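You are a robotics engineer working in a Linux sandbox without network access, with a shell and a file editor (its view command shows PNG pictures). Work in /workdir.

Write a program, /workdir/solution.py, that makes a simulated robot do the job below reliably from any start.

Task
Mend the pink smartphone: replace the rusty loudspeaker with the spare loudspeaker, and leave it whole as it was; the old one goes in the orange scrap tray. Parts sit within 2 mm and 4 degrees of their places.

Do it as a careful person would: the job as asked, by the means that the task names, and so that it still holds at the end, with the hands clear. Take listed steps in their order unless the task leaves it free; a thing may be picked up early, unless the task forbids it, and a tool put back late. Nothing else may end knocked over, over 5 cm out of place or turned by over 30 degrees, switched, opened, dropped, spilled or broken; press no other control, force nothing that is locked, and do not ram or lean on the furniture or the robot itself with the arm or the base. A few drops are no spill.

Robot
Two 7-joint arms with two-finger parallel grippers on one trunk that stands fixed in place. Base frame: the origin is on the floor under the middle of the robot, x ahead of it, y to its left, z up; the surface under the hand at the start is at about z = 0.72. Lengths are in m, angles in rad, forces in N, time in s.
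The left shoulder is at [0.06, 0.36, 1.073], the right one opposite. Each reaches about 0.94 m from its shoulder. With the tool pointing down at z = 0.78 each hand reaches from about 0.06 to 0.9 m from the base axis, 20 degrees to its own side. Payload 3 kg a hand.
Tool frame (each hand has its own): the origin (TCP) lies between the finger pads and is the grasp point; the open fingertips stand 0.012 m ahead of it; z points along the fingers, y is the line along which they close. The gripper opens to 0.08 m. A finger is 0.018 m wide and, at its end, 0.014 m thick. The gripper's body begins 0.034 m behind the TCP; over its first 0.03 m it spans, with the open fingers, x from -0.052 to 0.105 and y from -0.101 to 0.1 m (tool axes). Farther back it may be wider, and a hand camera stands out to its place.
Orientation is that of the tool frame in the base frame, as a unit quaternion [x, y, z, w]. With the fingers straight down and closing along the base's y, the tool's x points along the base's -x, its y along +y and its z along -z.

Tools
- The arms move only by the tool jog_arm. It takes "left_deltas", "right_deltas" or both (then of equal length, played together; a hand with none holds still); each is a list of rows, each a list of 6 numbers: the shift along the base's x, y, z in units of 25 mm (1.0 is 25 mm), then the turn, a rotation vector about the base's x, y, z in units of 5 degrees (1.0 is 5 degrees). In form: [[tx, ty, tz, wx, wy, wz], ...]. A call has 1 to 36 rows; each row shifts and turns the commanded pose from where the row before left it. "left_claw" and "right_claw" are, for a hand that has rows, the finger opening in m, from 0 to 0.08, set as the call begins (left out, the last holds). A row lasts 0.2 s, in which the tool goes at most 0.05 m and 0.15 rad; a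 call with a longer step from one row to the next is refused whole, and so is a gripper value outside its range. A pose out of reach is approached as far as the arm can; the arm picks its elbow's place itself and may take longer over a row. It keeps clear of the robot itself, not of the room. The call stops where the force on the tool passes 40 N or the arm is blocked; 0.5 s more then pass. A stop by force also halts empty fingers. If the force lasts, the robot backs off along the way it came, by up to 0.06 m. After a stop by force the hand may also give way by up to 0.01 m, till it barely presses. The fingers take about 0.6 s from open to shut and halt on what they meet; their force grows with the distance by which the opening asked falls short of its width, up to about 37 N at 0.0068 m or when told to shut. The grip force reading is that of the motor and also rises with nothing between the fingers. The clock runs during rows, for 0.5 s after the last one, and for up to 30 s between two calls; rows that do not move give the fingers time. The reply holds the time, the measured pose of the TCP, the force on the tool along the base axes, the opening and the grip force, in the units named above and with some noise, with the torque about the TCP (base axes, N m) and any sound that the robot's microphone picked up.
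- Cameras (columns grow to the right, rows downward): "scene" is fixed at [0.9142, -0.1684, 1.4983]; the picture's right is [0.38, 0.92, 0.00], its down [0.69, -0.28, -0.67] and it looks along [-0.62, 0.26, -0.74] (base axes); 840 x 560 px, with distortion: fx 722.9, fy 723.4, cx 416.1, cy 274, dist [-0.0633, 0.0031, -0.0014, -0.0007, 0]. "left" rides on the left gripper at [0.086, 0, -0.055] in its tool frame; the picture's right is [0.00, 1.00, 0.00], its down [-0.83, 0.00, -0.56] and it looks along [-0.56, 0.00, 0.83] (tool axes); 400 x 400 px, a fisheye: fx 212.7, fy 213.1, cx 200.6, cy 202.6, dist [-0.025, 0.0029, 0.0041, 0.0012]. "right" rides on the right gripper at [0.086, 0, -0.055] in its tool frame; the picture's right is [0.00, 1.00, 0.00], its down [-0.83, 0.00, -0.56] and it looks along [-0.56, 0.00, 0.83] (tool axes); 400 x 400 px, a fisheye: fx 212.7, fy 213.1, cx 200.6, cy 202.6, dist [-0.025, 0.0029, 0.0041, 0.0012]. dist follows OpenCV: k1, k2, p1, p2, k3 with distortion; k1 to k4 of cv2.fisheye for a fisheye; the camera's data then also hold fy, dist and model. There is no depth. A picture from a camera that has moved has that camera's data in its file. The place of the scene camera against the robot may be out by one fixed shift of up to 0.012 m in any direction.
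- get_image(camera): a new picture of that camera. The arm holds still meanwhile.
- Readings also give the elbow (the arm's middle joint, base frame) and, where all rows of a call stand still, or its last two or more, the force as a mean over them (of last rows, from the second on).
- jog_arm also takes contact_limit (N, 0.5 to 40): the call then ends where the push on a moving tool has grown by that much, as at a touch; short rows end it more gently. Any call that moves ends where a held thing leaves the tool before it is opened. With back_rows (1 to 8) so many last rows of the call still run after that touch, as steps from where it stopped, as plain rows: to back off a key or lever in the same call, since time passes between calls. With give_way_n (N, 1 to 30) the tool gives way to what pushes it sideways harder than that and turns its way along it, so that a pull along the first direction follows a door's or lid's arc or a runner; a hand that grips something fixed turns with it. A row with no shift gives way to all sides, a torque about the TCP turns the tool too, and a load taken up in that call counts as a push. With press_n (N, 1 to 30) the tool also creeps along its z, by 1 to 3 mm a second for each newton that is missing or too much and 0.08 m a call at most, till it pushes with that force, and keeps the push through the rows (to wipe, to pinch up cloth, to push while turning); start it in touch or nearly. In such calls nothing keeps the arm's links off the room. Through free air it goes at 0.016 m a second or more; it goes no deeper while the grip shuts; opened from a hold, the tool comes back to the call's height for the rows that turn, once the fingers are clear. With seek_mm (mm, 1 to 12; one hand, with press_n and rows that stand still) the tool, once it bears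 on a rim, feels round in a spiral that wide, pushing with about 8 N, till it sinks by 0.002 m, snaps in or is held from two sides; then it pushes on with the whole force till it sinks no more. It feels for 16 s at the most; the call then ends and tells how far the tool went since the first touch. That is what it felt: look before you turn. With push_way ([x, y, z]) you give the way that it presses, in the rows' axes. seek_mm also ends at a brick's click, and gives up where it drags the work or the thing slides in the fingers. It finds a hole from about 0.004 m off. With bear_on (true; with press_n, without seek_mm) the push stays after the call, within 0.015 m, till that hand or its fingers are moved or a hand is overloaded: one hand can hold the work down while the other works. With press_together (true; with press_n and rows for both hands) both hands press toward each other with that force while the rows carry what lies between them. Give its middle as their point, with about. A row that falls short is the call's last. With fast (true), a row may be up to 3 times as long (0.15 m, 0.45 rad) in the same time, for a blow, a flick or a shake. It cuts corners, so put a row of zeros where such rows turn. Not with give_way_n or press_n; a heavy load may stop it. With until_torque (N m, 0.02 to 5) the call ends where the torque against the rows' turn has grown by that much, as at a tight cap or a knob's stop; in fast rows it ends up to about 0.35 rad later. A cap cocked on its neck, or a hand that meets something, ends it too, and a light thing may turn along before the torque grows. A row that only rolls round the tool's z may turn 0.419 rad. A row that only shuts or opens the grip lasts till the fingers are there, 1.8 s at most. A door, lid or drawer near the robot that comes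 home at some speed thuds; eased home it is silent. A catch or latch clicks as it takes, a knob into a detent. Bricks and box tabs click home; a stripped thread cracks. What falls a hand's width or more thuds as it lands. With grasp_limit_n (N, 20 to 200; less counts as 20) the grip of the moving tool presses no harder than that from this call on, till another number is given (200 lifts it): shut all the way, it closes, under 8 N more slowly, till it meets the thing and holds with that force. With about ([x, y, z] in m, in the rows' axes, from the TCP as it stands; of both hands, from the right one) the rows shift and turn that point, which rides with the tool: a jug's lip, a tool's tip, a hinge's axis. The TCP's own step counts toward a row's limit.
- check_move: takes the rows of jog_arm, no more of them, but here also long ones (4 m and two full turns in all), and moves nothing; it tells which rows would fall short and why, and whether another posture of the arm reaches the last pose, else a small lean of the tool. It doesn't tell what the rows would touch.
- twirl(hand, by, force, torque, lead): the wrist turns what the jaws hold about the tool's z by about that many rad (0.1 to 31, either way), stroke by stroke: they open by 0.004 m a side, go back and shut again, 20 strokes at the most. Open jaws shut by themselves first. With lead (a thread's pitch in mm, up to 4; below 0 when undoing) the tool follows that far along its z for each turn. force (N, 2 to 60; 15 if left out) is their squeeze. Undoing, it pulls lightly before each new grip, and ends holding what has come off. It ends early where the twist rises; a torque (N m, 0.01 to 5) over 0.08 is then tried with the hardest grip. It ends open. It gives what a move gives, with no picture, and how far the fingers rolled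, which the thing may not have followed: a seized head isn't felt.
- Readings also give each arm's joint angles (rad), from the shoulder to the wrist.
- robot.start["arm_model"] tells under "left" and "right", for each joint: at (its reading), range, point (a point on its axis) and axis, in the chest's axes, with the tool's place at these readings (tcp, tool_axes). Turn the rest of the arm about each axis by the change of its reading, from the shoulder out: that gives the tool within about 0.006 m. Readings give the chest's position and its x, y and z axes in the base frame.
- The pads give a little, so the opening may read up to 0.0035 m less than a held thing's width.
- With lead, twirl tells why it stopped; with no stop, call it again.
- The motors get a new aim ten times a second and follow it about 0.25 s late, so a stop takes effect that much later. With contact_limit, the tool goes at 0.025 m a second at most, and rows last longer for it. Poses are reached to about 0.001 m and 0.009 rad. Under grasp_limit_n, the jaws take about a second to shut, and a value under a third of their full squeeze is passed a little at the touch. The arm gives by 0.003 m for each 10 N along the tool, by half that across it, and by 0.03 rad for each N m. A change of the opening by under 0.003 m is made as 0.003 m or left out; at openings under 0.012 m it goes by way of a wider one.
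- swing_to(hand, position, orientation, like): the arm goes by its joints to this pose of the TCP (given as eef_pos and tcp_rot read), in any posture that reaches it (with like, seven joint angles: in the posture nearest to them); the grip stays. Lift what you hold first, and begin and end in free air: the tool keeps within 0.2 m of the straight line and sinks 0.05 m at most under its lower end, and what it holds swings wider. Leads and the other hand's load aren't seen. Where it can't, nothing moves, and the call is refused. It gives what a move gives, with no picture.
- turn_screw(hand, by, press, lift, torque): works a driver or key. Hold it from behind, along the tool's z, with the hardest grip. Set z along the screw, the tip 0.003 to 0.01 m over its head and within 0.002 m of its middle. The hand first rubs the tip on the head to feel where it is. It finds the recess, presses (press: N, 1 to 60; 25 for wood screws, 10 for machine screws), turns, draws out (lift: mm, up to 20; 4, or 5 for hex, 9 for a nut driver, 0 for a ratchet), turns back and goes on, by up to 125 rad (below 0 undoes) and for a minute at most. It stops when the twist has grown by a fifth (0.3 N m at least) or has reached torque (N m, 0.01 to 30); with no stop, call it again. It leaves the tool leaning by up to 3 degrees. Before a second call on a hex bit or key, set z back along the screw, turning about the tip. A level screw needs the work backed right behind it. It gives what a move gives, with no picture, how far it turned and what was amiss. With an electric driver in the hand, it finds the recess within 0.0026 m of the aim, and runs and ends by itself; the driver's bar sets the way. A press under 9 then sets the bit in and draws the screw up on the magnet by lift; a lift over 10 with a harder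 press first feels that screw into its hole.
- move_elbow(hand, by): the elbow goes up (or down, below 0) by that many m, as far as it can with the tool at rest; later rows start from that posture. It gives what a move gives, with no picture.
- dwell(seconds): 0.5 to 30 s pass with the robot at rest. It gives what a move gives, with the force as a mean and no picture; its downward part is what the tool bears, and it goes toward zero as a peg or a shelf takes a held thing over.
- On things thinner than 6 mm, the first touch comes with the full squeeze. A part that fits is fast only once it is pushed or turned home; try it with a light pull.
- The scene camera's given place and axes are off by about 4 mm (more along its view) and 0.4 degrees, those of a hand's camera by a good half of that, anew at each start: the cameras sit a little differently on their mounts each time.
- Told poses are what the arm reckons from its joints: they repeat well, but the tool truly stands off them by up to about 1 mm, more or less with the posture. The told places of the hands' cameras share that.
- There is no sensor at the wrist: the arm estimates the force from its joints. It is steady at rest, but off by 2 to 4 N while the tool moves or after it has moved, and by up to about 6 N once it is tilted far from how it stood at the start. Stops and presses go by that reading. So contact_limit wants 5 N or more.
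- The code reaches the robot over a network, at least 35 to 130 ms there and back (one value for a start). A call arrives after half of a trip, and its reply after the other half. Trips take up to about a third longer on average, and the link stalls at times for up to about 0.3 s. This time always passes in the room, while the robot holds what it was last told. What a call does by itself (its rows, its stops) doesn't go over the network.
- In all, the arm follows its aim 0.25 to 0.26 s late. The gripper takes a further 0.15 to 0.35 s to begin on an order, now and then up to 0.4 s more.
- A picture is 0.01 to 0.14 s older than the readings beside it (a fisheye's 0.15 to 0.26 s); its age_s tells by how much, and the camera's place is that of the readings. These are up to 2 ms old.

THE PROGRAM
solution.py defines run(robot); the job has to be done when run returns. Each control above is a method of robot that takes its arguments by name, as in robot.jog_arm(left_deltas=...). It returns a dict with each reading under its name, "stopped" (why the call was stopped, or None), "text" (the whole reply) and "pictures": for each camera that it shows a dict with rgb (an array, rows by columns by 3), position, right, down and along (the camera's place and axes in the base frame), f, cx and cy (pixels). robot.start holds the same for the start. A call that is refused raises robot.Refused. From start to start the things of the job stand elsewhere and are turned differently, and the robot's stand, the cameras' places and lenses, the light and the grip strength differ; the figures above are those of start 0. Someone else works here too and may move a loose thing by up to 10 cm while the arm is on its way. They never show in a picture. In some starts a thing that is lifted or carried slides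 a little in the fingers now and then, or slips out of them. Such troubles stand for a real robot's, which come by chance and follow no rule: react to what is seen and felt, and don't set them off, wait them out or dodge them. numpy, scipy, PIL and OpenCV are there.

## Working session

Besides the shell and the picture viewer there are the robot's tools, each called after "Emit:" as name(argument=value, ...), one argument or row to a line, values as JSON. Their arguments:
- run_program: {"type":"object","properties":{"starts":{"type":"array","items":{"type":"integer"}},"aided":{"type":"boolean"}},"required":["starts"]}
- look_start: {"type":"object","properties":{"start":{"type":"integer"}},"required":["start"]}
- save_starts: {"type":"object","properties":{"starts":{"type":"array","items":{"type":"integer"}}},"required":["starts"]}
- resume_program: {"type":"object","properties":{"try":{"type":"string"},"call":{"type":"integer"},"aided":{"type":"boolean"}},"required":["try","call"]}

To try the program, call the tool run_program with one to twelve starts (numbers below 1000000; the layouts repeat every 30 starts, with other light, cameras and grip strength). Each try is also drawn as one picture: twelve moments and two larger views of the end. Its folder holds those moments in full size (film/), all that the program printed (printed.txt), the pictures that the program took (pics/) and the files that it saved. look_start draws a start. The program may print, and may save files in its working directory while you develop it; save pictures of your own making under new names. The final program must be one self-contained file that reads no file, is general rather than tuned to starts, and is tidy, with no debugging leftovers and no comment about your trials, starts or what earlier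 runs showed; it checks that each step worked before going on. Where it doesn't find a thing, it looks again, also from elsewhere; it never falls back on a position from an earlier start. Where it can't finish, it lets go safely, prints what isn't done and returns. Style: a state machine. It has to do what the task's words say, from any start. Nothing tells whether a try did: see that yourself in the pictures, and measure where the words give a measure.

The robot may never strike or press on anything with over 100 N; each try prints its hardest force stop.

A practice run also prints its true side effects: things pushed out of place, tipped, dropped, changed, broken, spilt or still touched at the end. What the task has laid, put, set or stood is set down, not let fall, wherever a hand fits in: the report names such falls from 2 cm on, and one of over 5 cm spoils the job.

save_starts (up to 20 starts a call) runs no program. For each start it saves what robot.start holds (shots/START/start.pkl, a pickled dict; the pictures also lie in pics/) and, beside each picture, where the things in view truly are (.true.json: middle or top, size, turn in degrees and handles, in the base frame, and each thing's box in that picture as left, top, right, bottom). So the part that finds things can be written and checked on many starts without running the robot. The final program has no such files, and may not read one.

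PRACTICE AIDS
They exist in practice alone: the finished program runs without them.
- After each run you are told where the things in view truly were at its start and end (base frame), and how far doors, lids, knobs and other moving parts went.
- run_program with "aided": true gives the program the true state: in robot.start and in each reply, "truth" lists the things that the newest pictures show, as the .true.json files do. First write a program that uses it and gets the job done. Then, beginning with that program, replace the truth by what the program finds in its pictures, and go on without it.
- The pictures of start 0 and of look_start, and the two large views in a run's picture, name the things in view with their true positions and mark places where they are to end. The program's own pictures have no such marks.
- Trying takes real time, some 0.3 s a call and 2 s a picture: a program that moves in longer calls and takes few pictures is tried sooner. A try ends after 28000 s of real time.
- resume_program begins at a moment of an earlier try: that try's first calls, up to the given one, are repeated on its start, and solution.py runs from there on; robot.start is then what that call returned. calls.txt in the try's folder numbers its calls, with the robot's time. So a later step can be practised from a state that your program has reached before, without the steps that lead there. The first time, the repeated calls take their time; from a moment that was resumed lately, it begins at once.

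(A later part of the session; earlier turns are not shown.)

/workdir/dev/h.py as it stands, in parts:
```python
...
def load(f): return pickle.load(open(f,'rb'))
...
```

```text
truly, at the end (base frame, m): pink back cover middle [0.45, 0.07, 0.758], turned -90.0 degrees; rusty loudspeaker middle [0.42, 0.249, 0.727], turned -90.0 degrees; orange scrap tray top [0.42, 0.25, 0.724], turned -90.0 degrees; battery charger plug middle [0.61, -0.308, 0.805], turned -180.0 degrees; red phone middle [0.615, 0.45, 0.724], turned 98.0 degrees; teal phone middle [0.615, 0.56, 0.724], turned 86.0 degrees; orange scrap tray middle [0.42, 0.25, 0.732], turned -90.0 degrees; black circuit board middle [0.6, 0.285, 0.721], turned 82.0 degrees; repair ticket middle [0.462, -0.195, 0.748], turned -90.0 degrees; battery charger cord middle [0.622, -0.236, 0.732]
truly, parts that move: charge key slides from 0 (shut) to 2 (open) mm: -0 at the start, -0 to -0 on the way, -0 at the end; heat dial turns from 0 (shut) to 270 (open) degrees: 0 at the start, 0 to 0 on the way, 0 at the end; hot plate power key slides from 0 (shut) to 2 (open) mm: -0 at the start, -0 to -0 on the way, -0 at the end; alcohol pump dish slides from 0 (shut) to 4 (open) mm: -0 at the start, -0 to -0 on the way, -0 at the end; flat phone battery lead turns from -10 (shut) to 170 (open) degrees: -0.1 at the start, -0.1 to -0.1 on the way, -0.1 at the end; charger spring pin slides from 0 (shut) to 1 (open) mm: -0 at the start, -0 to -0 on the way, -0 at the end
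Done: the spare is in, the cover is on and the rusty loudspeaker lies in the tray.

start 311: the program ran to its end; ended at 380 s after 266 calls; force stops 0; side effects: none; picture: runs/038_start311/film.png
truly, at the start (base frame, m): spare loudspeaker middle [0.541, -0.079, 0.731], turned -79.0 degrees; pink back cover middle [0.45, -0.03, 0.758], turned -90.0 degrees; orange scrap tray top [0.42, 0.15, 0.724], turned -90.0 degrees; black circuit board middle [0.6, 0.185, 0.721], turned 82.0 degrees; battery charger plug middle [0.61, -0.408, 0.805], turned -180.0 degrees; red phone middle [0.615, 0.35, 0.724], turned 98.0 degrees; gold glass back middle [0.605, 0.05, 0.728], turned -180.0 degrees; gold phone middle [0.605, 0.05, 0.723], turned -180.0 degrees; alcohol pump dish middle [0.75, 0.035, 0.805], slid to -0.0 (shut 0.0, open 0.004); orange scrap tray middle [0.42, 0.15, 0.732], turned -90.0 degrees; wipes box middle [0.798, 0.195, 0.761], turned 133.0 degrees; charge key middle [0.566, -0.225, 0.742], slid to -0.0 (shut 0.0, open 0.002); black port tester middle [0.798, 0.195, 0.736], turned 136.0 degrees; battery charger middle [0.605, -0.18, 0.732], turned -90.0 degrees; battery charger cord middle [0.622, -0.336, 0.732]; alcohol dispenser middle [0.75, 0.035, 0.759], turned -90.0 degrees
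truly, at the end (base frame, m): pink back cover middle [0.45, -0.03, 0.758], turned -90.0 degrees; rusty loudspeaker middle [0.42, 0.15, 0.727], turned -90.0 degrees; orange scrap tray top [0.42, 0.15, 0.724], turned -90.0 degrees; battery charger plug middle [0.61, -0.408, 0.805], turned -180.0 degrees; repair ticket middle [0.462, -0.295, 0.748], turned -90.0 degrees; red phone middle [0.615, 0.35, 0.724], turned 98.0 degrees; battery charger cord middle [0.622, -0.336, 0.732]; charge key middle [0.566, -0.225, 0.742], slid to -0.0 (shut 0.0, open 0.002); orange scrap tray middle [0.42, 0.15, 0.732], turned -90.0 degrees; battery charger middle [0.605, -0.18, 0.732], turned -90.0 degrees; steel screw dish middle [0.785, 0.395, 0.728], turned 90.0 degrees; black circuit board middle [0.6, 0.185, 0.721], turned 82.0 degrees; phone hot plate plug middle [0.84, -0.408, 0.805], turned -180.0 degrees
truly, parts that move: alcohol pump dish slides from 0 (shut) to 4 (open) mm: -0 at the start, -0 to -0 on the way, -0 at the end; charge key slides from 0 (shut) to 2 (open) mm: -0 at the start, -0 to -0 on the way, -0 at the end; hot plate power key slides from 0 (shut) to 2 (open) mm: -0 at the start, -0 to -0 on the way, -0 at the end; heat dial turns from 0 (shut) to 270 (open) degrees: 0 at the start, 0 to 0 on the way, 0 at the end; flat phone battery lead turns from -10 (shut) to 170 (open) degrees: -0.1 at the start, -0.1 to -0.1 on the way, -0.1 at the end; new phone battery pull tab turns from -9 (shut) to 180 (open) degrees: -9 at the start, -9 to -9 on the way, -9 at the end; charger spring pin slides from 0 (shut) to 1 (open) mm: -0 at the start, -0 to -0 on the way, -0 at the end
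lay the cover down: the back cover slipped out of the fingers
Done: the spare is in, the cover is on and the rusty loudspeaker lies in the tray.

start 314: the program ran to its end; ended at 372 s after 271 calls; force stops 0; side effects: none; picture: runs/038_start314/film.png
truly, at the start (base frame, m): spare loudspeaker middle [0.579, -0.071, 0.731], turned -107.0 degrees; pink back cover middle [0.45, -0.03, 0.758], turned -90.0 degrees; orange scrap tray top [0.42, 0.15, 0.724], turned -90.0 degrees; black circuit board middle [0.6, 0.185, 0.721], turned 82.0 degrees; red phone middle [0.615, 0.35, 0.724], turned 98.0 degrees; alcohol pump dish middle [0.75, 0.035, 0.805], slid to -0.0 (shut 0.0, open 0.004); gold glass back middle [0.605, 0.05, 0.728], turned -180.0 degrees; wipes box middle [0.798, 0.195, 0.761], turned 133.0 degrees; gold phone middle [0.605, 0.05, 0.723], turned -180.0 degrees; orange scrap tray middle [0.42, 0.15, 0.732], turned -90.0 degrees; black port tester middle [0.798, 0.195, 0.736], turned 136.0 degrees; alcohol dispenser middle [0.75, 0.035, 0.759], turned -90.0 degrees; stickers box middle [0.827, 0.158, 0.754], turned 135.0 degrees; blue flux box middle [0.839, 0.256, 0.75], turned 134.0 degrees; charge key middle [0.566, -0.225, 0.742], slid to -0.0 (shut 0.0, open 0.002); clear parts tub middle [0.84, 0.202, 0.75], turned 134.0 degrees
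truly, at the end (base frame, m): pink back cover middle [0.45, -0.03, 0.758], turned -90.0 degrees; rusty loudspeaker middle [0.42, 0.15, 0.727], turned -89.0 degrees; orange scrap tray top [0.42, 0.15, 0.724], turned -90.0 degrees; teal phone middle [0.615, 0.46, 0.724], turned 86.0 degrees; repair ticket middle [0.462, -0.295, 0.748], turned -90.0 degrees; microfibre cloth middle [0.596, 0.623, 0.723], its own corners [[0.664, 0.556, 0.723], [0.66, 0.686, 0.725], [0.531, 0.687, 0.723], [0.535, 0.558, 0.723]], 100% lying open; red phone middle [0.615, 0.35, 0.724], turned 98.0 degrees; battery charger cord middle [0.622, -0.336, 0.732]; charge key middle [0.566, -0.225, 0.742], slid to -0.0 (shut 0.0, open 0.002); new phone battery pull tab middle [0.732, 0.641, 0.722], turned to -9.0 degrees (shut -9.0, open 180.0); new phone battery middle [0.731, 0.68, 0.722], turned -180.0 degrees; white back cover middle [0.785, 0.535, 0.722], turned 94.0 degrees; battery charger middle [0.605, -0.18, 0.732], turned -90.0 degrees; orange scrap tray middle [0.42, 0.15, 0.732], turned -90.0 degrees; steel screw dish middle [0.785, 0.395, 0.728], turned 90.0 degrees; black circuit board middle [0.6, 0.185, 0.721], turned 82.0 degrees
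truly, parts that move: alcohol pump dish slides from 0 (shut) to 4 (open) mm: -0 at the start, -0 to -0 on the way, -0 at the end; charge key slides from 0 (shut) to 2 (open) mm: -0 at the start, -0 to -0 on the way, -0 at the end; new phone battery pull tab turns from -9 (shut) to 180 (open) degrees: -9 at the start, -9 to -9 on the way, -9 at the end; heat dial turns from 0 (shut) to 270 (open) degrees: 0 at the start, 0 to 0 on the way, 0 at the end; flat phone battery lead turns from -10 (shut) to 170 (open) degrees: -0.1 at the start, -0.1 to -0.1 on the way, -0.1 at the end; hot plate power key slides from 0 (shut) to 2 (open) mm: -0 at the start, -0 to -0 on the way, -0 at the end; charger spring pin slides from 0 (shut) to 1 (open) mm: -0 at the start, -0 to -0 on the way, -0 at the end
Done: the spare is in, the cover is on and the rusty loudspeaker lies in the tray.

start 318: the program ran to its end; ended at 429 s after 321 calls; force stops 0; side effects: none; picture: runs/038_start318/film.png
truly, at the start (base frame, m): spare loudspeaker middle [0.302, -0.023, 0.731], turned -59.0 degrees; pink back cover middle [0.4, 0.02, 0.758], turned -90.0 degrees; orange scrap tray top [0.37, 0.2, 0.724], turned -90.0 degrees; hot plate power key middle [0.705, -0.183, 0.753], slid to -0.0 (shut 0.0, open 0.002); heat dial middle [0.698, -0.125, 0.75], turned to 0.0 degrees (shut 0.0, open 270.0); battery charger plug middle [0.56, -0.358, 0.805], turned -180.0 degrees; phone hot plate middle [0.775, -0.1, 0.756], turned -90.0 degrees; phone hot plate plug middle [0.79, -0.358, 0.805], turned -180.0 degrees; battery charger middle [0.555, -0.13, 0.732], turned -90.0 degrees; battery charger cord middle [0.572, -0.286, 0.732]; charge key middle [0.516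, -0.175, 0.742], slid to -0.0 (shut 0.0, open 0.002); flat phone battery lead middle [0.651, -0.058, 0.723], turned to -0.1 degrees (shut -10.0, open 170.0); phone hot plate cord middle [0.792, -0.29, 0.732]; red phone middle [0.565, 0.4, 0.724], turned 98.0 degrees; black circuit board middle [0.55, 0.235, 0.721], turned 82.0 degrees; wipes box middle [0.748, 0.245, 0.761], turned 133.0 degrees
truly, at the end (base frame, m): pink back cover middle [0.4, 0.02, 0.758], turned -90.0 degrees; rusty loudspeaker middle [0.37, 0.201, 0.727], turned -90.0 degrees; orange scrap tray top [0.37, 0.2, 0.724], turned -90.0 degrees; battery charger plug middle [0.56, -0.358, 0.805], turned -180.0 degrees; teal phone middle [0.565, 0.51, 0.724], turned 86.0 degrees; red phone middle [0.565, 0.4, 0.724], turned 98.0 degrees; battery charger cord middle [0.572, -0.286, 0.732]; repair ticket middle [0.412, -0.245, 0.748], turned -90.0 degrees; steel screw dish middle [0.735, 0.445, 0.728], turned 90.0 degrees; black circuit board middle [0.55, 0.235, 0.721], turned 82.0 degrees; orange scrap tray middle [0.37, 0.2, 0.732], turned -90.0 degrees; charge key middle [0.516, -0.175, 0.742], slid to -0.0 (shut 0.0, open 0.002); phone hot plate plug middle [0.79, -0.358, 0.805], turned -180.0 degrees; wipes box middle [0.748, 0.245, 0.761], turned 133.0 degrees
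truly, parts that move: hot plate power key slides from 0 (shut) to 2 (open) mm: -0 at the start, -0 to -0 on the way, -0 at the end; heat dial turns from 0 (shut) to 270 (open) degrees: 0 at the start, 0 to 0 on the way, 0 at the end; charge key slides from 0 (shut) to 2 (open) mm: -0 at the start, -0 to -0 on the way, -0 at the end; flat phone battery lead turns from -10 (shut) to 170 (open) degrees: -0.1 at the start, -0.1 to -0.1 on the way, -0.1 at the end; alcohol pump dish slides from 0 (shut) to 4 (open) mm: -0 at the start, -0 to -0 on the way, -0 at the end; new phone battery pull tab turns from -9 (shut) to 180 (open) degrees: -9 at the start, -9 to -9 on the way, -9 at the end; charger spring pin slides from 0 (shut) to 1 (open) mm: -0 at the start, -0 to -0 on the way, -0 at the end
bring the cover: the back cover slipped out of the fingers
press the cover: the back cover does not lie on its seat
Done: the spare is in, the cover is on and the rusty loudspeaker lies in the tray.

start 321: the program ran to its end; ended at 423 s after 295 calls; force stops 0; side effects: none; picture: runs/038_start321/film.png
truly, at the start (base frame, m): spare loudspeaker middle [0.329, -0.281, 0.731], turned -88.0 degrees; pink back cover middle [0.4, -0.08, 0.758], turned -90.0 degrees; orange scrap tray top [0.37, 0.1, 0.724], turned -90.0 degrees; battery charger plug middle [0.56, -0.458, 0.805], turned -180.0 degrees; alcohol pump dish middle [0.7, -0.015, 0.805], slid to -0.0 (shut 0.0, open 0.004); charge key middle [0.516, -0.275, 0.742], slid to -0.0 (shut 0.0, open 0.002); repair ticket middle [0.412, -0.345, 0.748], turned -90.0 degrees; wipes box middle [0.748, 0.145, 0.761], turned 133.0 degrees; battery charger cord middle [0.572, -0.386, 0.732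]; battery charger middle [0.555, -0.23, 0.732], turned -90.0 degrees; stickers box middle [0.777, 0.107, 0.754], turned 135.0 degrees; alcohol dispenser middle [0.7, -0.015, 0.759], turned -90.0 degrees; black port tester middle [0.748, 0.145, 0.736], turned 136.0 degrees; screen cleaner spray middle [0.81, -0.025, 0.832], turned -180.0 degrees; black circuit board middle [0.55, 0.135, 0.721], turned 82.0 degrees; clear parts tub middle [0.79, 0.152, 0.75], turned 134.0 degrees
truly, at the end (base frame, m): pink back cover middle [0.399, -0.08, 0.758], turned -90.0 degrees; rusty loudspeaker middle [0.371, 0.099, 0.727], turned -90.0 degrees; orange scrap tray top [0.37, 0.1, 0.724], turned -90.0 degrees; battery charger plug middle [0.56, -0.458, 0.805], turned -180.0 degrees; repair ticket middle [0.412, -0.345, 0.748], turned -90.0 degrees; teal phone middle [0.565, 0.41, 0.724], turned 86.0 degrees; battery charger cord middle [0.572, -0.386, 0.732]; charge key middle [0.516, -0.275, 0.742], slid to -0.0 (shut 0.0, open 0.002); red phone middle [0.565, 0.3, 0.724], turned 98.0 degrees; loudspeaker rest middle [0.329, -0.281, 0.724], turned -88.0 degrees; battery charger middle [0.555, -0.23, 0.732], turned -90.0 degrees; phone hot plate plug middle [0.79, -0.458, 0.805], turned -180.0 degrees; hot plate power key middle [0.705, -0.283, 0.753], slid to -0.0 (shut 0.0, open 0.002); steel screw dish middle [0.735, 0.345, 0.728], turned 90.0 degrees; heat dial middle [0.698, -0.225, 0.75], turned to 0.0 degrees (shut 0.0, open 270.0); phone hot plate cord middle [0.792, -0.39, 0.732]
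truly, parts that move: alcohol pump dish slides from 0 (shut) to 4 (open) mm: -0 at the start, -0 to -0 on the way, -0 at the end; charge key slides from 0 (shut) to 2 (open) mm: -0 at the start, -0 to -0 on the way, -0 at the end; heat dial turns from 0 (shut) to 270 (open) degrees: 0 at the start, 0 to 0 on the way, 0 at the end; new phone battery pull tab turns from -9 (shut) to 180 (open) degrees: -9 at the start, -9 to -9 on the way, -9 at the end; flat phone battery lead turns from -10 (shut) to 170 (open) degrees: -0.1 at the start, -0.1 to -0.1 on the way, -0.1 at the end; hot plate power key slides from 0 (shut) to 2 (open) mm: -0 at the start, -0 to -0 on the way, -0 at the end; charger spring pin slides from 0 (shut) to 1 (open) mm: -0 at the start, -0 to -0 on the way, -0 at the end
look at the spare: the spare loudspeaker lies too near the shoulder of the arm that fits it
Done: the spare is in, the cover is on and the rusty loudspeaker lies in the tray.

start 322: the program ran to its end; ended at 476 s after 325 calls; force stops 0; side effects: none; picture: runs/038_start322/film.png
truly, at the start (base frame, m): spare loudspeaker middle [0.294, -0.225, 0.731], turned -68.0 degrees; pink back cover middle [0.4, -0.08, 0.758], turned -90.0 degrees; orange scrap tray top [0.37, 0.1, 0.724], turned -90.0 degrees; battery charger plug middle [0.56, -0.458, 0.805], turned -180.0 degrees; repair ticket middle [0.412, -0.345, 0.748], turned -90.0 degrees; charge key middle [0.516, -0.275, 0.742], slid to -0.0 (shut 0.0, open 0.002); battery charger cord middle [0.572, -0.386, 0.732]; battery charger middle [0.555, -0.23, 0.732], turned -90.0 degrees; gold glass back middle [0.555, 0.0, 0.728], turned -180.0 degrees; gold phone middle [0.555, 0.0,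 0.723], turned -180.0 degrees; alcohol pump dish middle [0.7, -0.015, 0.805], slid to -0.0 (shut 0.0, open 0.004); black circuit board middle [0.55, 0.135, 0.721], turned 82.0 degrees; orange scrap tray middle [0.37, 0.1, 0.732], turned -90.0 degrees; phone holder middle [0.4, -0.08, 0.74], turned -90.0 degrees; loudspeaker rest middle [0.294, -0.225, 0.724], turned -68.0 degrees; alcohol dispenser middle [0.7, -0.015, 0.759], turned -90.0 degrees
truly, at the end (base frame, m): pink back cover middle [0.4, -0.08, 0.758], turned -90.0 degrees; rusty loudspeaker middle [0.369, 0.101, 0.727], turned -90.0 degrees; orange scrap tray top [0.37, 0.1, 0.724], turned -90.0 degrees; battery charger plug middle [0.56, -0.458, 0.805], turned -180.0 degrees; microfibre cloth middle [0.546, 0.573, 0.723], its own corners [[0.614, 0.506, 0.723], [0.61, 0.636, 0.725], [0.481, 0.637, 0.723], [0.485, 0.508, 0.723]], 100% lying open; repair ticket middle [0.412, -0.345, 0.748], turned -90.0 degrees; teal phone middle [0.565, 0.41, 0.724], turned 86.0 degrees; battery charger cord middle [0.572, -0.386, 0.732]; charge key middle [0.516, -0.275, 0.742], slid to -0.0 (shut 0.0, open 0.002); red phone middle [0.565, 0.3, 0.724], turned 98.0 degrees; battery charger middle [0.555, -0.23, 0.732], turned -90.0 degrees; phone hot plate plug middle [0.79, -0.458, 0.805], turned -180.0 degrees; hot plate power key middle [0.705, -0.283, 0.753], slid to -0.0 (shut 0.0, open 0.002); loudspeaker rest middle [0.294, -0.225, 0.724], turned -68.0 degrees; steel screw dish middle [0.735, 0.345, 0.728], turned 90.0 degrees; heat dial middle [0.698, -0.225, 0.75], turned to 0.0 degrees (shut 0.0, open 270.0)
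truly, parts that move: charge key slides from 0 (shut) to 2 (open) mm: -0 at the start, -0 to -0 on the way, -0 at the end; alcohol pump dish slides from 0 (shut) to 4 (open) mm: -0 at the start, -0 to -0 on the way, -0 at the end; heat dial turns from 0 (shut) to 270 (open) degrees: 0 at the start, 0 to 0 on the way, 0 at the end; new phone battery pull tab turns from -9 (shut) to 180 (open) degrees: -9 at the start, -9 to -9 on the way, -9 at the end; flat phone battery lead turns from -10 (shut) to 170 (open) degrees: -0.1 at the start, -0.1 to -0.1 on the way, -0.1 at the end; hot plate power key slides from 0 (shut) to 2 (open) mm: -0 at the start, -0 to -0 on the way, -0 at the end; charger spring pin slides from 0 (shut) to 1 (open) mm: -0 at the start, -0 to -0 on the way, -0 at the end
look at the spare: the spare loudspeaker lies too near the shoulder of the arm that fits it
fetch the cover: the fingers missed the back cover
press the cover: the back cover does not lie on its seat
Done: the spare is in, the cover is on and the rusty loudspeaker lies in the tray.

start 324: the program ran to its end; ended at 408 s after 282 calls; force stops 1, the hardest at 40 N; side effects: none; picture: runs/038_start324/film.png
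truly, at the start (base frame, m): spare loudspeaker middle [0.287, -0.265, 0.731], turned -85.0 degrees; pink back cover middle [0.4, -0.08, 0.758], turned -90.0 degrees; orange scrap tray top [0.37, 0.1, 0.724], turned -90.0 degrees; battery charger plug middle [0.56, -0.458, 0.805], turned -180.0 degrees; repair ticket middle [0.412, -0.345, 0.748], turned -90.0 degrees; charge key middle [0.516, -0.275, 0.742], slid to -0.0 (shut 0.0, open 0.002); battery charger cord middle [0.572, -0.386, 0.732]; gold glass back middle [0.555, 0.0, 0.728], turned -180.0 degrees; gold phone middle [0.555, 0.0, 0.723], turned -180.0 degrees; alcohol pump dish middle [0.7, -0.015, 0.805], slid to -0.0 (shut 0.0, open 0.004); black circuit board middle [0.55, 0.135, 0.721], turned 82.0 degrees; orange scrap tray middle [0.37, 0.1, 0.732], turned -90.0 degrees; battery charger middle [0.555, -0.23, 0.732], turned -90.0 degrees; loudspeaker rest middle [0.287, -0.265, 0.724], turned -85.0 degrees; phone holder middle [0.4, -0.08, 0.74], turned -90.0 degrees; alcohol dispenser middle [0.7, -0.015, 0.759], turned -90.0 degrees
truly, at the end (base frame, m): pink back cover middle [0.4, -0.08, 0.758], turned -90.0 degrees; rusty loudspeaker middle [0.369, 0.102, 0.727], turned -90.0 degrees; orange scrap tray top [0.37, 0.1, 0.724], turned -90.0 degrees; battery charger plug middle [0.56, -0.458, 0.805], turned -180.0 degrees; microfibre cloth middle [0.546, 0.573, 0.723], its own corners [[0.614, 0.506, 0.723], [0.61, 0.636, 0.725], [0.481, 0.637, 0.723], [0.485, 0.508, 0.723]], 100% lying open; repair ticket middle [0.412, -0.345, 0.748], turned -90.0 degrees; teal phone middle [0.565, 0.41, 0.724], turned 86.0 degrees; battery charger cord middle [0.572, -0.386, 0.732]; charge key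 middle [0.516, -0.275, 0.742], slid to -0.0 (shut 0.0, open 0.002); red phone middle [0.565, 0.3, 0.724], turned 98.0 degrees; new phone battery pull tab middle [0.682, 0.591, 0.722], turned to -9.0 degrees (shut -9.0, open 180.0); new phone battery middle [0.681, 0.63, 0.722], turned -180.0 degrees; battery charger middle [0.555, -0.23, 0.732], turned -90.0 degrees; loudspeaker rest middle [0.287, -0.265, 0.724], turned -85.0 degrees; white back cover middle [0.735, 0.485, 0.722], turned 94.0 degrees; phone hot plate plug middle [0.79, -0.458, 0.805], turned -180.0 degrees
truly, parts that move: charge key slides from 0 (shut) to 2 (open) mm: -0 at the start, -0 to -0 on the way, -0 at the end; alcohol pump dish slides from 0 (shut) to 4 (open) mm: -0 at the start, -0 to -0 on the way, -0 at the end; hot plate power key slides from 0 (shut) to 2 (open) mm: -0 at the start, -0 to -0 on the way, -0 at the end; heat dial turns from 0 (shut) to 270 (open) degrees: 0 at the start, 0 to 0 on the way, 0 at the end; new phone battery pull tab turns from -9 (shut) to 180 (open) degrees: -9 at the start, -9 to -9 on the way, -9 at the end; flat phone battery lead turns from -10 (shut) to 170 (open) degrees: -0.1 at the start, -0.1 to -0.1 on the way, -0.1 at the end; charger spring pin slides from 0 (shut) to 1 (open) mm: -0 at the start, -0 to -0 on the way, -0 at the end
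look at the spare: the spare loudspeaker lies too near the shoulder of the arm that fits it
Done: the spare is in, the cover is on and the rusty loudspeaker lies in the tray.

start 326: the program ran to its end; ended at 433 s after 285 calls; force stops 0; side effects: none; picture: runs/038_start326/film.png
truly, at the start (base frame, m): spare loudspeaker middle [0.329, -0.281, 0.731], turned -110.0 degrees; pink back cover middle [0.4, -0.08, 0.758], turned -90.0 degrees; orange scrap tray top [0.37, 0.1, 0.724], turned -90.0 degrees; repair ticket middle [0.412, -0.345, 0.748], turned -90.0 degrees; battery charger plug middle [0.56, -0.458, 0.805], turned -180.0 degrees; alcohol pump dish middle [0.7, -0.015, 0.805], slid to -0.0 (shut 0.0, open 0.004); black circuit board middle [0.55, 0.135, 0.721], turned 82.0 degrees; loudspeaker rest middle [0.329, -0.281, 0.724], turned -110.0 degrees; gold glass back middle [0.555, 0.0, 0.728], turned -180.0 degrees; charge key middle [0.516, -0.275, 0.742], slid to -0.0 (shut 0.0, open 0.002); gold phone middle [0.555, 0.0, 0.723], turned -180.0 degrees; battery charger cord middle [0.572, -0.386, 0.732]; orange scrap tray middle [0.37, 0.1, 0.732], turned -90.0 degrees; alcohol dispenser middle [0.7, -0.015, 0.759], turned -90.0 degrees; wipes box middle [0.748, 0.145, 0.761], turned 133.0 degrees; battery charger middle [0.555, -0.23, 0.732], turned -90.0 degrees
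truly, at the end (base frame, m): pink back cover middle [0.4, -0.08, 0.758], turned -90.0 degrees; rusty loudspeaker middle [0.368, 0.099, 0.727], turned -90.0 degrees; orange scrap tray top [0.37, 0.1, 0.724], turned -90.0 degrees; battery charger plug middle [0.56, -0.458, 0.805], turned -180.0 degrees; microfibre cloth middle [0.546, 0.573, 0.723], its own corners [[0.614, 0.506, 0.723], [0.61, 0.636, 0.725], [0.481, 0.637, 0.723], [0.485, 0.508, 0.723]], 100% lying open; repair ticket middle [0.412, -0.345, 0.748], turned -90.0 degrees; teal phone middle [0.565, 0.41, 0.724], turned 86.0 degrees; battery charger cord middle [0.572, -0.386, 0.732]; charge key middle [0.516, -0.275, 0.742], slid to -0.0 (shut 0.0, open 0.002); red phone middle [0.565, 0.3, 0.724], turned 98.0 degrees; loudspeaker rest middle [0.329, -0.281, 0.724], turned -110.0 degrees; new phone battery pull tab middle [0.682, 0.591, 0.722], turned to -9.0 degrees (shut -9.0, open 180.0); new phone battery middle [0.681, 0.63, 0.722], turned -180.0 degrees; battery charger middle [0.555, -0.23, 0.732], turned -90.0 degrees; white back cover middle [0.735, 0.485, 0.722], turned 94.0 degrees; phone hot plate plug middle [0.79, -0.458, 0.805], turned -180.0 degrees
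truly, parts that move: alcohol pump dish slides from 0 (shut) to 4 (open) mm: -0 at the start, -0 to -0 on the way, -0 at the end; charge key slides from 0 (shut) to 2 (open) mm: -0 at the start, -0 to -0 on the way, -0 at the end; new phone battery pull tab turns from -9 (shut) to 180 (open) degrees: -9 at the start, -9 to -9 on the way, -9 at the end; heat dial turns from 0 (shut) to 270 (open) degrees: 0 at the start, 0 to 0 on the way, 0 at the end; flat phone battery lead turns from -10 (shut) to 170 (open) degrees: -0.1 at the start, -0.1 to -0.1 on the way, -0.1 at the end; hot plate power key slides from 0 (shut) to 2 (open) mm: -0 at the start, -0 to -0 on the way, -0 at the end; charger spring pin slides from 0 (shut) to 1 (open) mm: -0 at the start, -0 to -0 on the way, -0 at the end
look at the spare: the spare loudspeaker lies too near the shoulder of the arm that fits it
Done: the spare is in, the cover is on and the rusty loudspeaker lies in the tray.

start 329: the program ran to its end; ended at 598 s after 406 calls; force stops 2, the hardest at 40 N; side effects: none; picture: runs/038_start329/film.png
truly, at the start (base frame, m): spare loudspeaker middle [0.299, -0.198, 0.731], turned -128.0 degrees; pink back cover middle [0.4, -0.03, 0.758], turned -90.0 degrees; orange scrap tray top [0.37, 0.15, 0.724], turned -90.0 degrees; charge key middle [0.516, -0.225, 0.742], slid to -0.0 (shut 0.0, open 0.002); repair ticket middle [0.412, -0.295, 0.748], turned -90.0 degrees; battery charger middle [0.555, -0.18, 0.732], turned -90.0 degrees; battery charger plug middle [0.56, -0.408, 0.805], turned -180.0 degrees; alcohol pump dish middle [0.7, 0.035, 0.805], slid to -0.0 (shut 0.0, open 0.004); battery charger cord middle [0.572, -0.336,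 0.732]; screen cleaner spray trigger middle [0.841, 0.025, 0.9], turned to -0.0 degrees (shut 0.0, open 20.0); wipes box middle [0.748, 0.195, 0.761], turned 133.0 degrees; loudspeaker rest middle [0.299, -0.198, 0.724], turned -128.0 degrees; phone holder middle [0.4, -0.03, 0.74], turned -90.0 degrees; stickers box middle [0.777, 0.157, 0.754], turned 135.0 degrees; black port tester middle [0.748, 0.195, 0.736], turned 136.0 degrees; black circuit board middle [0.55, 0.185, 0.721], turned 82.0 degrees
truly, at the end (base frame, m): pink back cover middle [0.4, -0.03, 0.758], turned -90.0 degrees; rusty loudspeaker middle [0.371, 0.149, 0.727], turned -90.0 degrees; orange scrap tray top [0.37, 0.15, 0.724], turned -90.0 degrees; battery charger plug middle [0.56, -0.408, 0.805], turned -180.0 degrees; teal phone middle [0.565, 0.46, 0.724], turned 86.0 degrees; repair ticket middle [0.412, -0.295, 0.748], turned -90.0 degrees; red phone middle [0.565, 0.35, 0.724], turned 98.0 degrees; battery charger cord middle [0.572, -0.336, 0.732]; charge key middle [0.516, -0.225, 0.742], slid to -0.0 (shut 0.0, open 0.002); white back cover middle [0.735, 0.535, 0.722], turned 94.0 degrees; phone hot plate plug middle [0.79, -0.408, 0.805], turned -180.0 degrees; steel screw dish middle [0.735, 0.395, 0.728], turned 90.0 degrees; battery charger middle [0.555, -0.18, 0.732], turned -90.0 degrees; loudspeaker rest middle [0.299, -0.198, 0.724], turned -128.0 degrees; black circuit board middle [0.55, 0.185, 0.721], turned 82.0 degrees; hot plate power key middle [0.705, -0.233, 0.753], slid to -0.0 (shut 0.0, open 0.002)
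truly, parts that move: charge key slides from 0 (shut) to 2 (open) mm: -0 at the start, -0 to -0 on the way, -0 at the end; alcohol pump dish slides from 0 (shut) to 4 (open) mm: -0 at the start, -0 to -0 on the way, -0 at the end; screen cleaner spray trigger turns from 0 (shut) to 20 (open) degrees: -0 at the start, -0 to -0 on the way, -0 at the end; heat dial turns from 0 (shut) to 270 (open) degrees: 0 at the start, 0 to 0 on the way, 0 at the end; hot plate power key slides from 0 (shut) to 2 (open) mm: -0 at the start, -0 to -0 on the way, -0 at the end; flat phone battery lead turns from -10 (shut) to 170 (open) degrees: -0.1 at the start, -0.1 to -0.1 on the way, -0.1 at the end; new phone battery pull tab turns from -9 (shut) to 180 (open) degrees: -9 at the start, -9 to -9 on the way, -9 at the end
look at the spare: the spare loudspeaker lies too near the shoulder of the arm that fits it
bring the cover: the back cover slipped out of the fingers
press the cover: the back cover does not lie on its seat
look at the cover: the back cover cannot be gripped squarely as it lies
bring the cover: the back cover slipped out of the fingers
press the cover: the back cover does not lie on its seat
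look at the cover: the back cover cannot be gripped squarely as it lies
Done: the spare is in, the cover is on and the rusty loudspeaker lies in the tray.
```

```bash
cd /workdir/runs; ls 038_start305; ls 038_start305/pics | tail -6; ls 038_start305/film; cat 038_start305/pics/$(ls 038_start305/pics | grep json | tail -1) | head -c 600
```

```text
calls.txt
film
film.png
pics
printed.txt
solution.py
408_left.json
408_left.png
410_left.json
410_left.png
412_left.json
412_left.png
00_0s.png
01_24s.png
02_50s.png
03_80s.png
04_102s.png
05_130s.png
06_163s.png
07_205s.png
08_259s.png
09_321s.png
10_399s.png
11_481s.png
{"position": [0.3987, 0.106, 0.8762], "right": [1.0, 0.0094, 0.0023], "down": [0.0065, -0.8274, 0.5616], "along": [0.0072, -0.5615, -0.8274], "f": 212.7, "cx": 200.6, "cy": 202.6, "fy": 213.1, "dist": [-0.025, 0.0029, 0.0041, 0.0012], "model": "fisheye", "age_s": 0.209}
```

View /workdir/runs/038_start305/film.png

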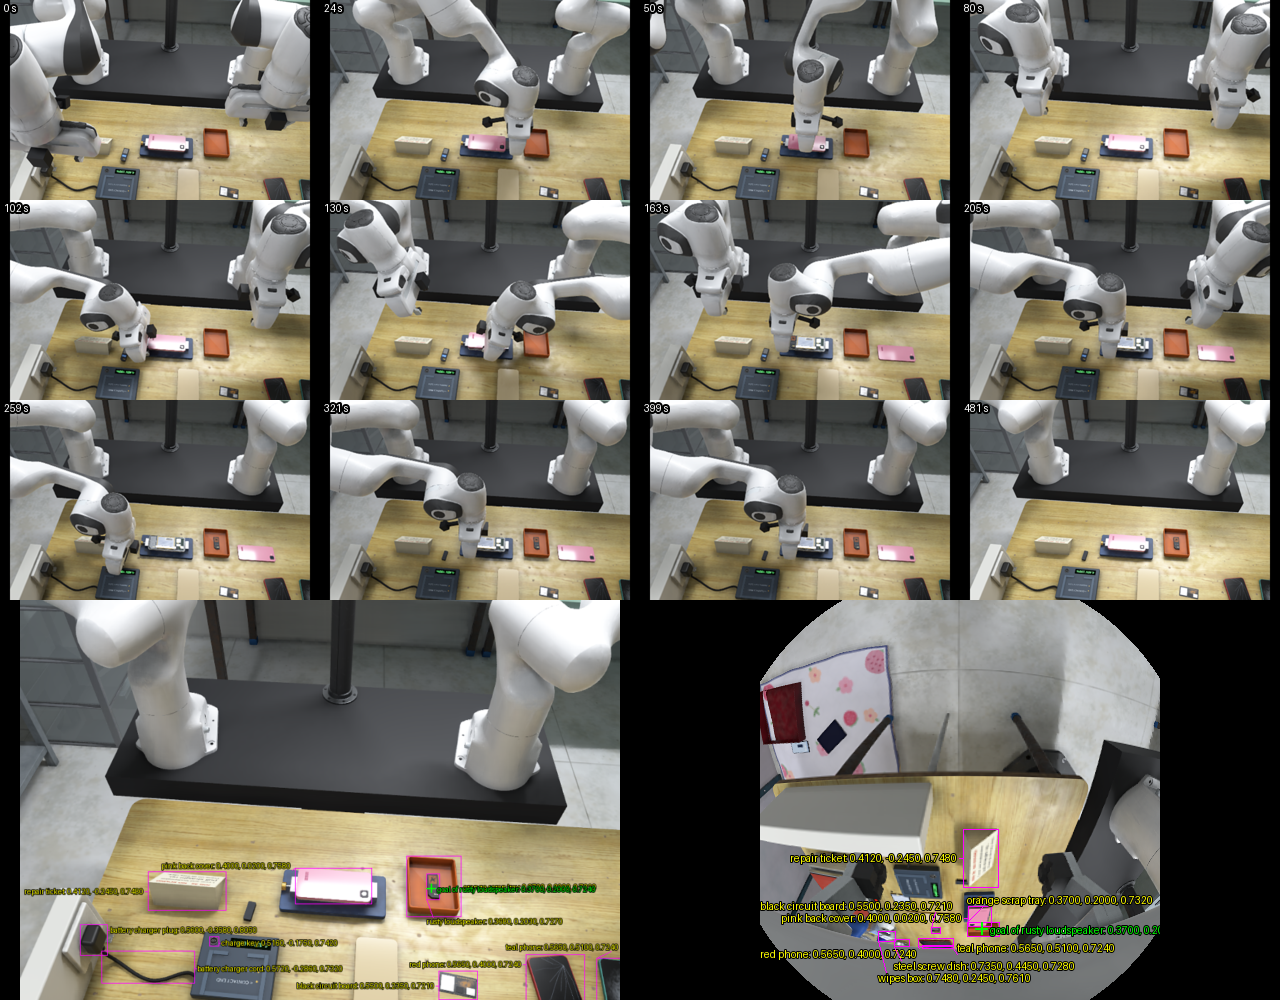

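```bash
cd /workdir/dev; cat > x_fin.py <<'E'
import glob,cv2,numpy as np
tiles=[]
for r in sorted(glob.glob('/workdir/runs/038_*')):
    a=cv2.imread(sorted(glob.glob(r+'/pics/*_right.png'))[-1])[150:300,100:300]
    b=cv2.imread(sorted(glob.glob(r+'/pics/*_left.png'))[-1])[100:300,100:300]
    t=cv2.resize(np.vstack([a,b]),None,fx=1.15,fy=1.15,interpolation=cv2.INTER_CUBIC); cv2.putText(t,r[-3:],(3,16),0,.6,(0,0,255),2); tiles.append(t)
cv2.imwrite('m.png',np.vstack([np.hstack(tiles[:6]),np.hstack(tiles[6:])]))
E
python3 x_fin.py
```

```text
(no output)
```

View /workdir/dev/m.png

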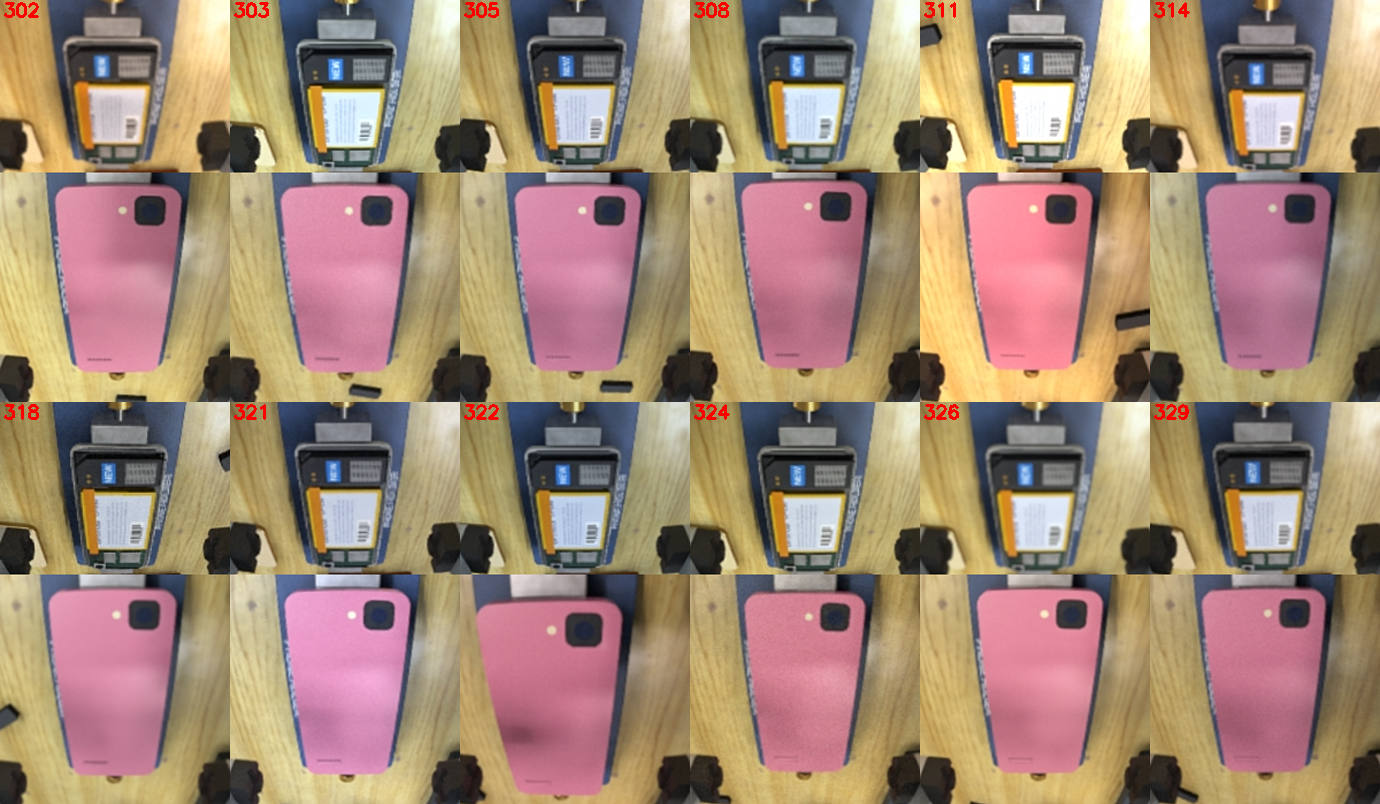

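```bash
cd /workdir/runs; for r in 038_start322 038_start305; do echo $r; python3 - $r <<'E'
import sys,glob,json
for f in sorted(glob.glob(sys.argv[1]+'/pics/*.json'))[-24:]:
    j=json.load(open(f)); print(f.split('/')[-1][:-5],[round(v,3) for v in j['position']],end='; ')
print()
E
done
```

```text
038_start322
272_right [0.4, -0.144, 0.873]; 275_right [0.4, -0.215, 0.873]; 282_left [0.401, -0.064, 0.87]; 284_left [0.4, 0.004, 0.872]; 288_left [0.399, 0.268, 0.855]; 290_left [0.399, 0.337, 0.855]; 292_left [0.4, 0.337, 0.835]; 304_left [0.4, 0.267, 0.855]; 306_left [0.4, 0.337, 0.855]; 308_left [0.404, 0.351, 0.855]; 310_left [0.405, 0.421, 0.855]; 313_left [0.399, -0.065, 0.871]; 315_left [0.4, 0.005, 0.871]; 319_left [0.404, 0.35, 0.855]; 321_left [0.405, 0.421, 0.855]; 323_left [0.405, 0.421, 0.835]; 333_left [0.4, 0.007, 0.836]; 350_left [0.399, -0.065, 0.874]; 352_left [0.399, 0.006, 0.872]; 354_left [0.399, -0.065, 0.875]; 356_left [0.398, 0.005, 0.874]; 360_left [0.324, -0.081, 0.938]; 363_left [0.408, -0.059, 0.857]; 365_left [0.408, 0.012, 0.857]; 
038_start305
206_right [0.401, -0.117, 0.835]; 227_right [0.401, -0.046, 0.876]; 229_right [0.4, -0.118, 0.876]; 290_right [0.4, 0.003, 0.871]; 292_right [0.401, -0.067, 0.871]; 294_right [0.401, -0.048, 0.875]; 296_right [0.4, -0.118, 0.876]; 298_right [0.403, -0.117, 0.849]; 311_right [0.402, -0.047, 0.887]; 313_right [0.401, -0.117, 0.888]; 356_right [0.401, 0.003, 0.871]; 358_right [0.401, -0.067, 0.871]; 360_right [0.401, -0.048, 0.875]; 362_right [0.401, -0.118, 0.876]; 369_left [0.4, 0.035, 0.871]; 371_left [0.401, 0.105, 0.871]; 374_left [0.399, 0.361, 0.856]; 376_left [0.398, 0.432, 0.855]; 378_left [0.398, 0.432, 0.835]; 388_left [0.401, 0.107, 0.836]; 406_left [0.4, 0.036, 0.874]; 408_left [0.4, 0.106,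 0.873]; 410_left [0.401, 0.037, 0.875]; 412_left [0.399, 0.106, 0.876]; 
```

```bash
cd /workdir/dev; python3 - <<'E'
import cv2,numpy as np
def t(r,n,crop=False):
    im=cv2.imread(f'/workdir/runs/038_start{r}/pics/{n}.png')
    if crop: im=im[170:290,130:270]
    im=cv2.resize(im,(330,300),interpolation=cv2.INTER_CUBIC); cv2.putText(im,f'{r} {n}',(3,16),0,.55,(0,0,255),2); return im
cv2.imwrite('m.png',np.vstack([np.hstack([t(322,n) for n in('292_left','306_left','356_left','365_left')]),np.hstack([t(305,n,True) for n in('229_right','296_right','313_right','362_right')])]))
E
cd /workdir; cmp solution.py src/main.py && cmp solution.py runs/038_start329/solution.py && echo same
```

```text
same
```

View /workdir/dev/m.png

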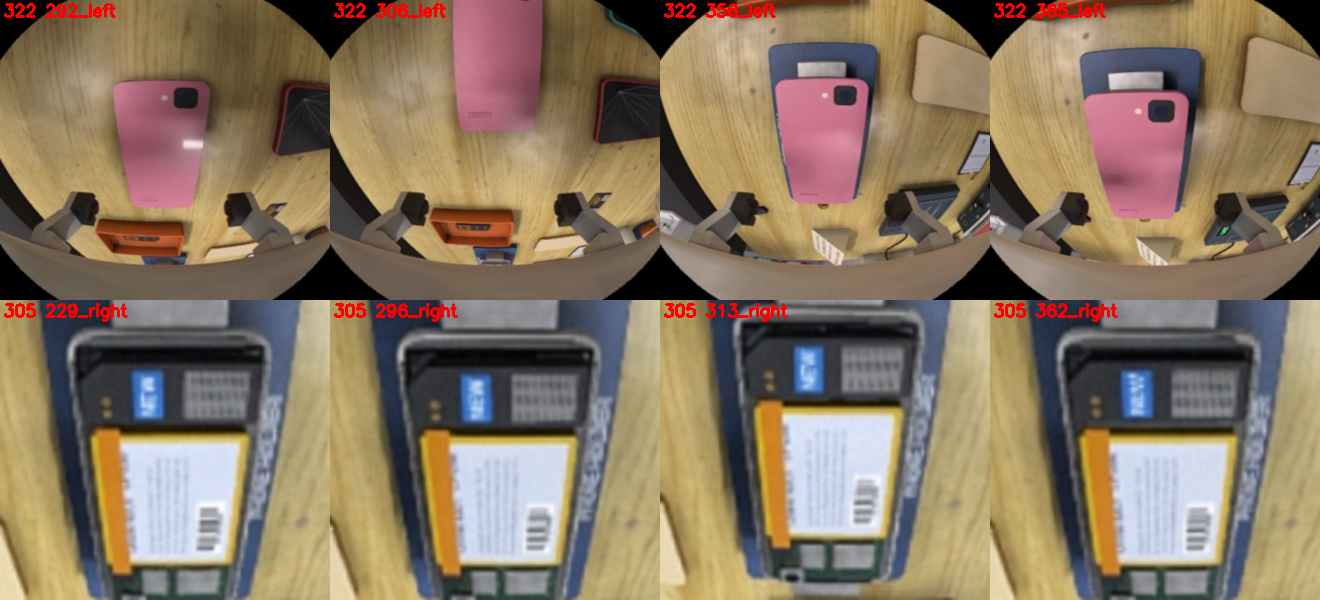

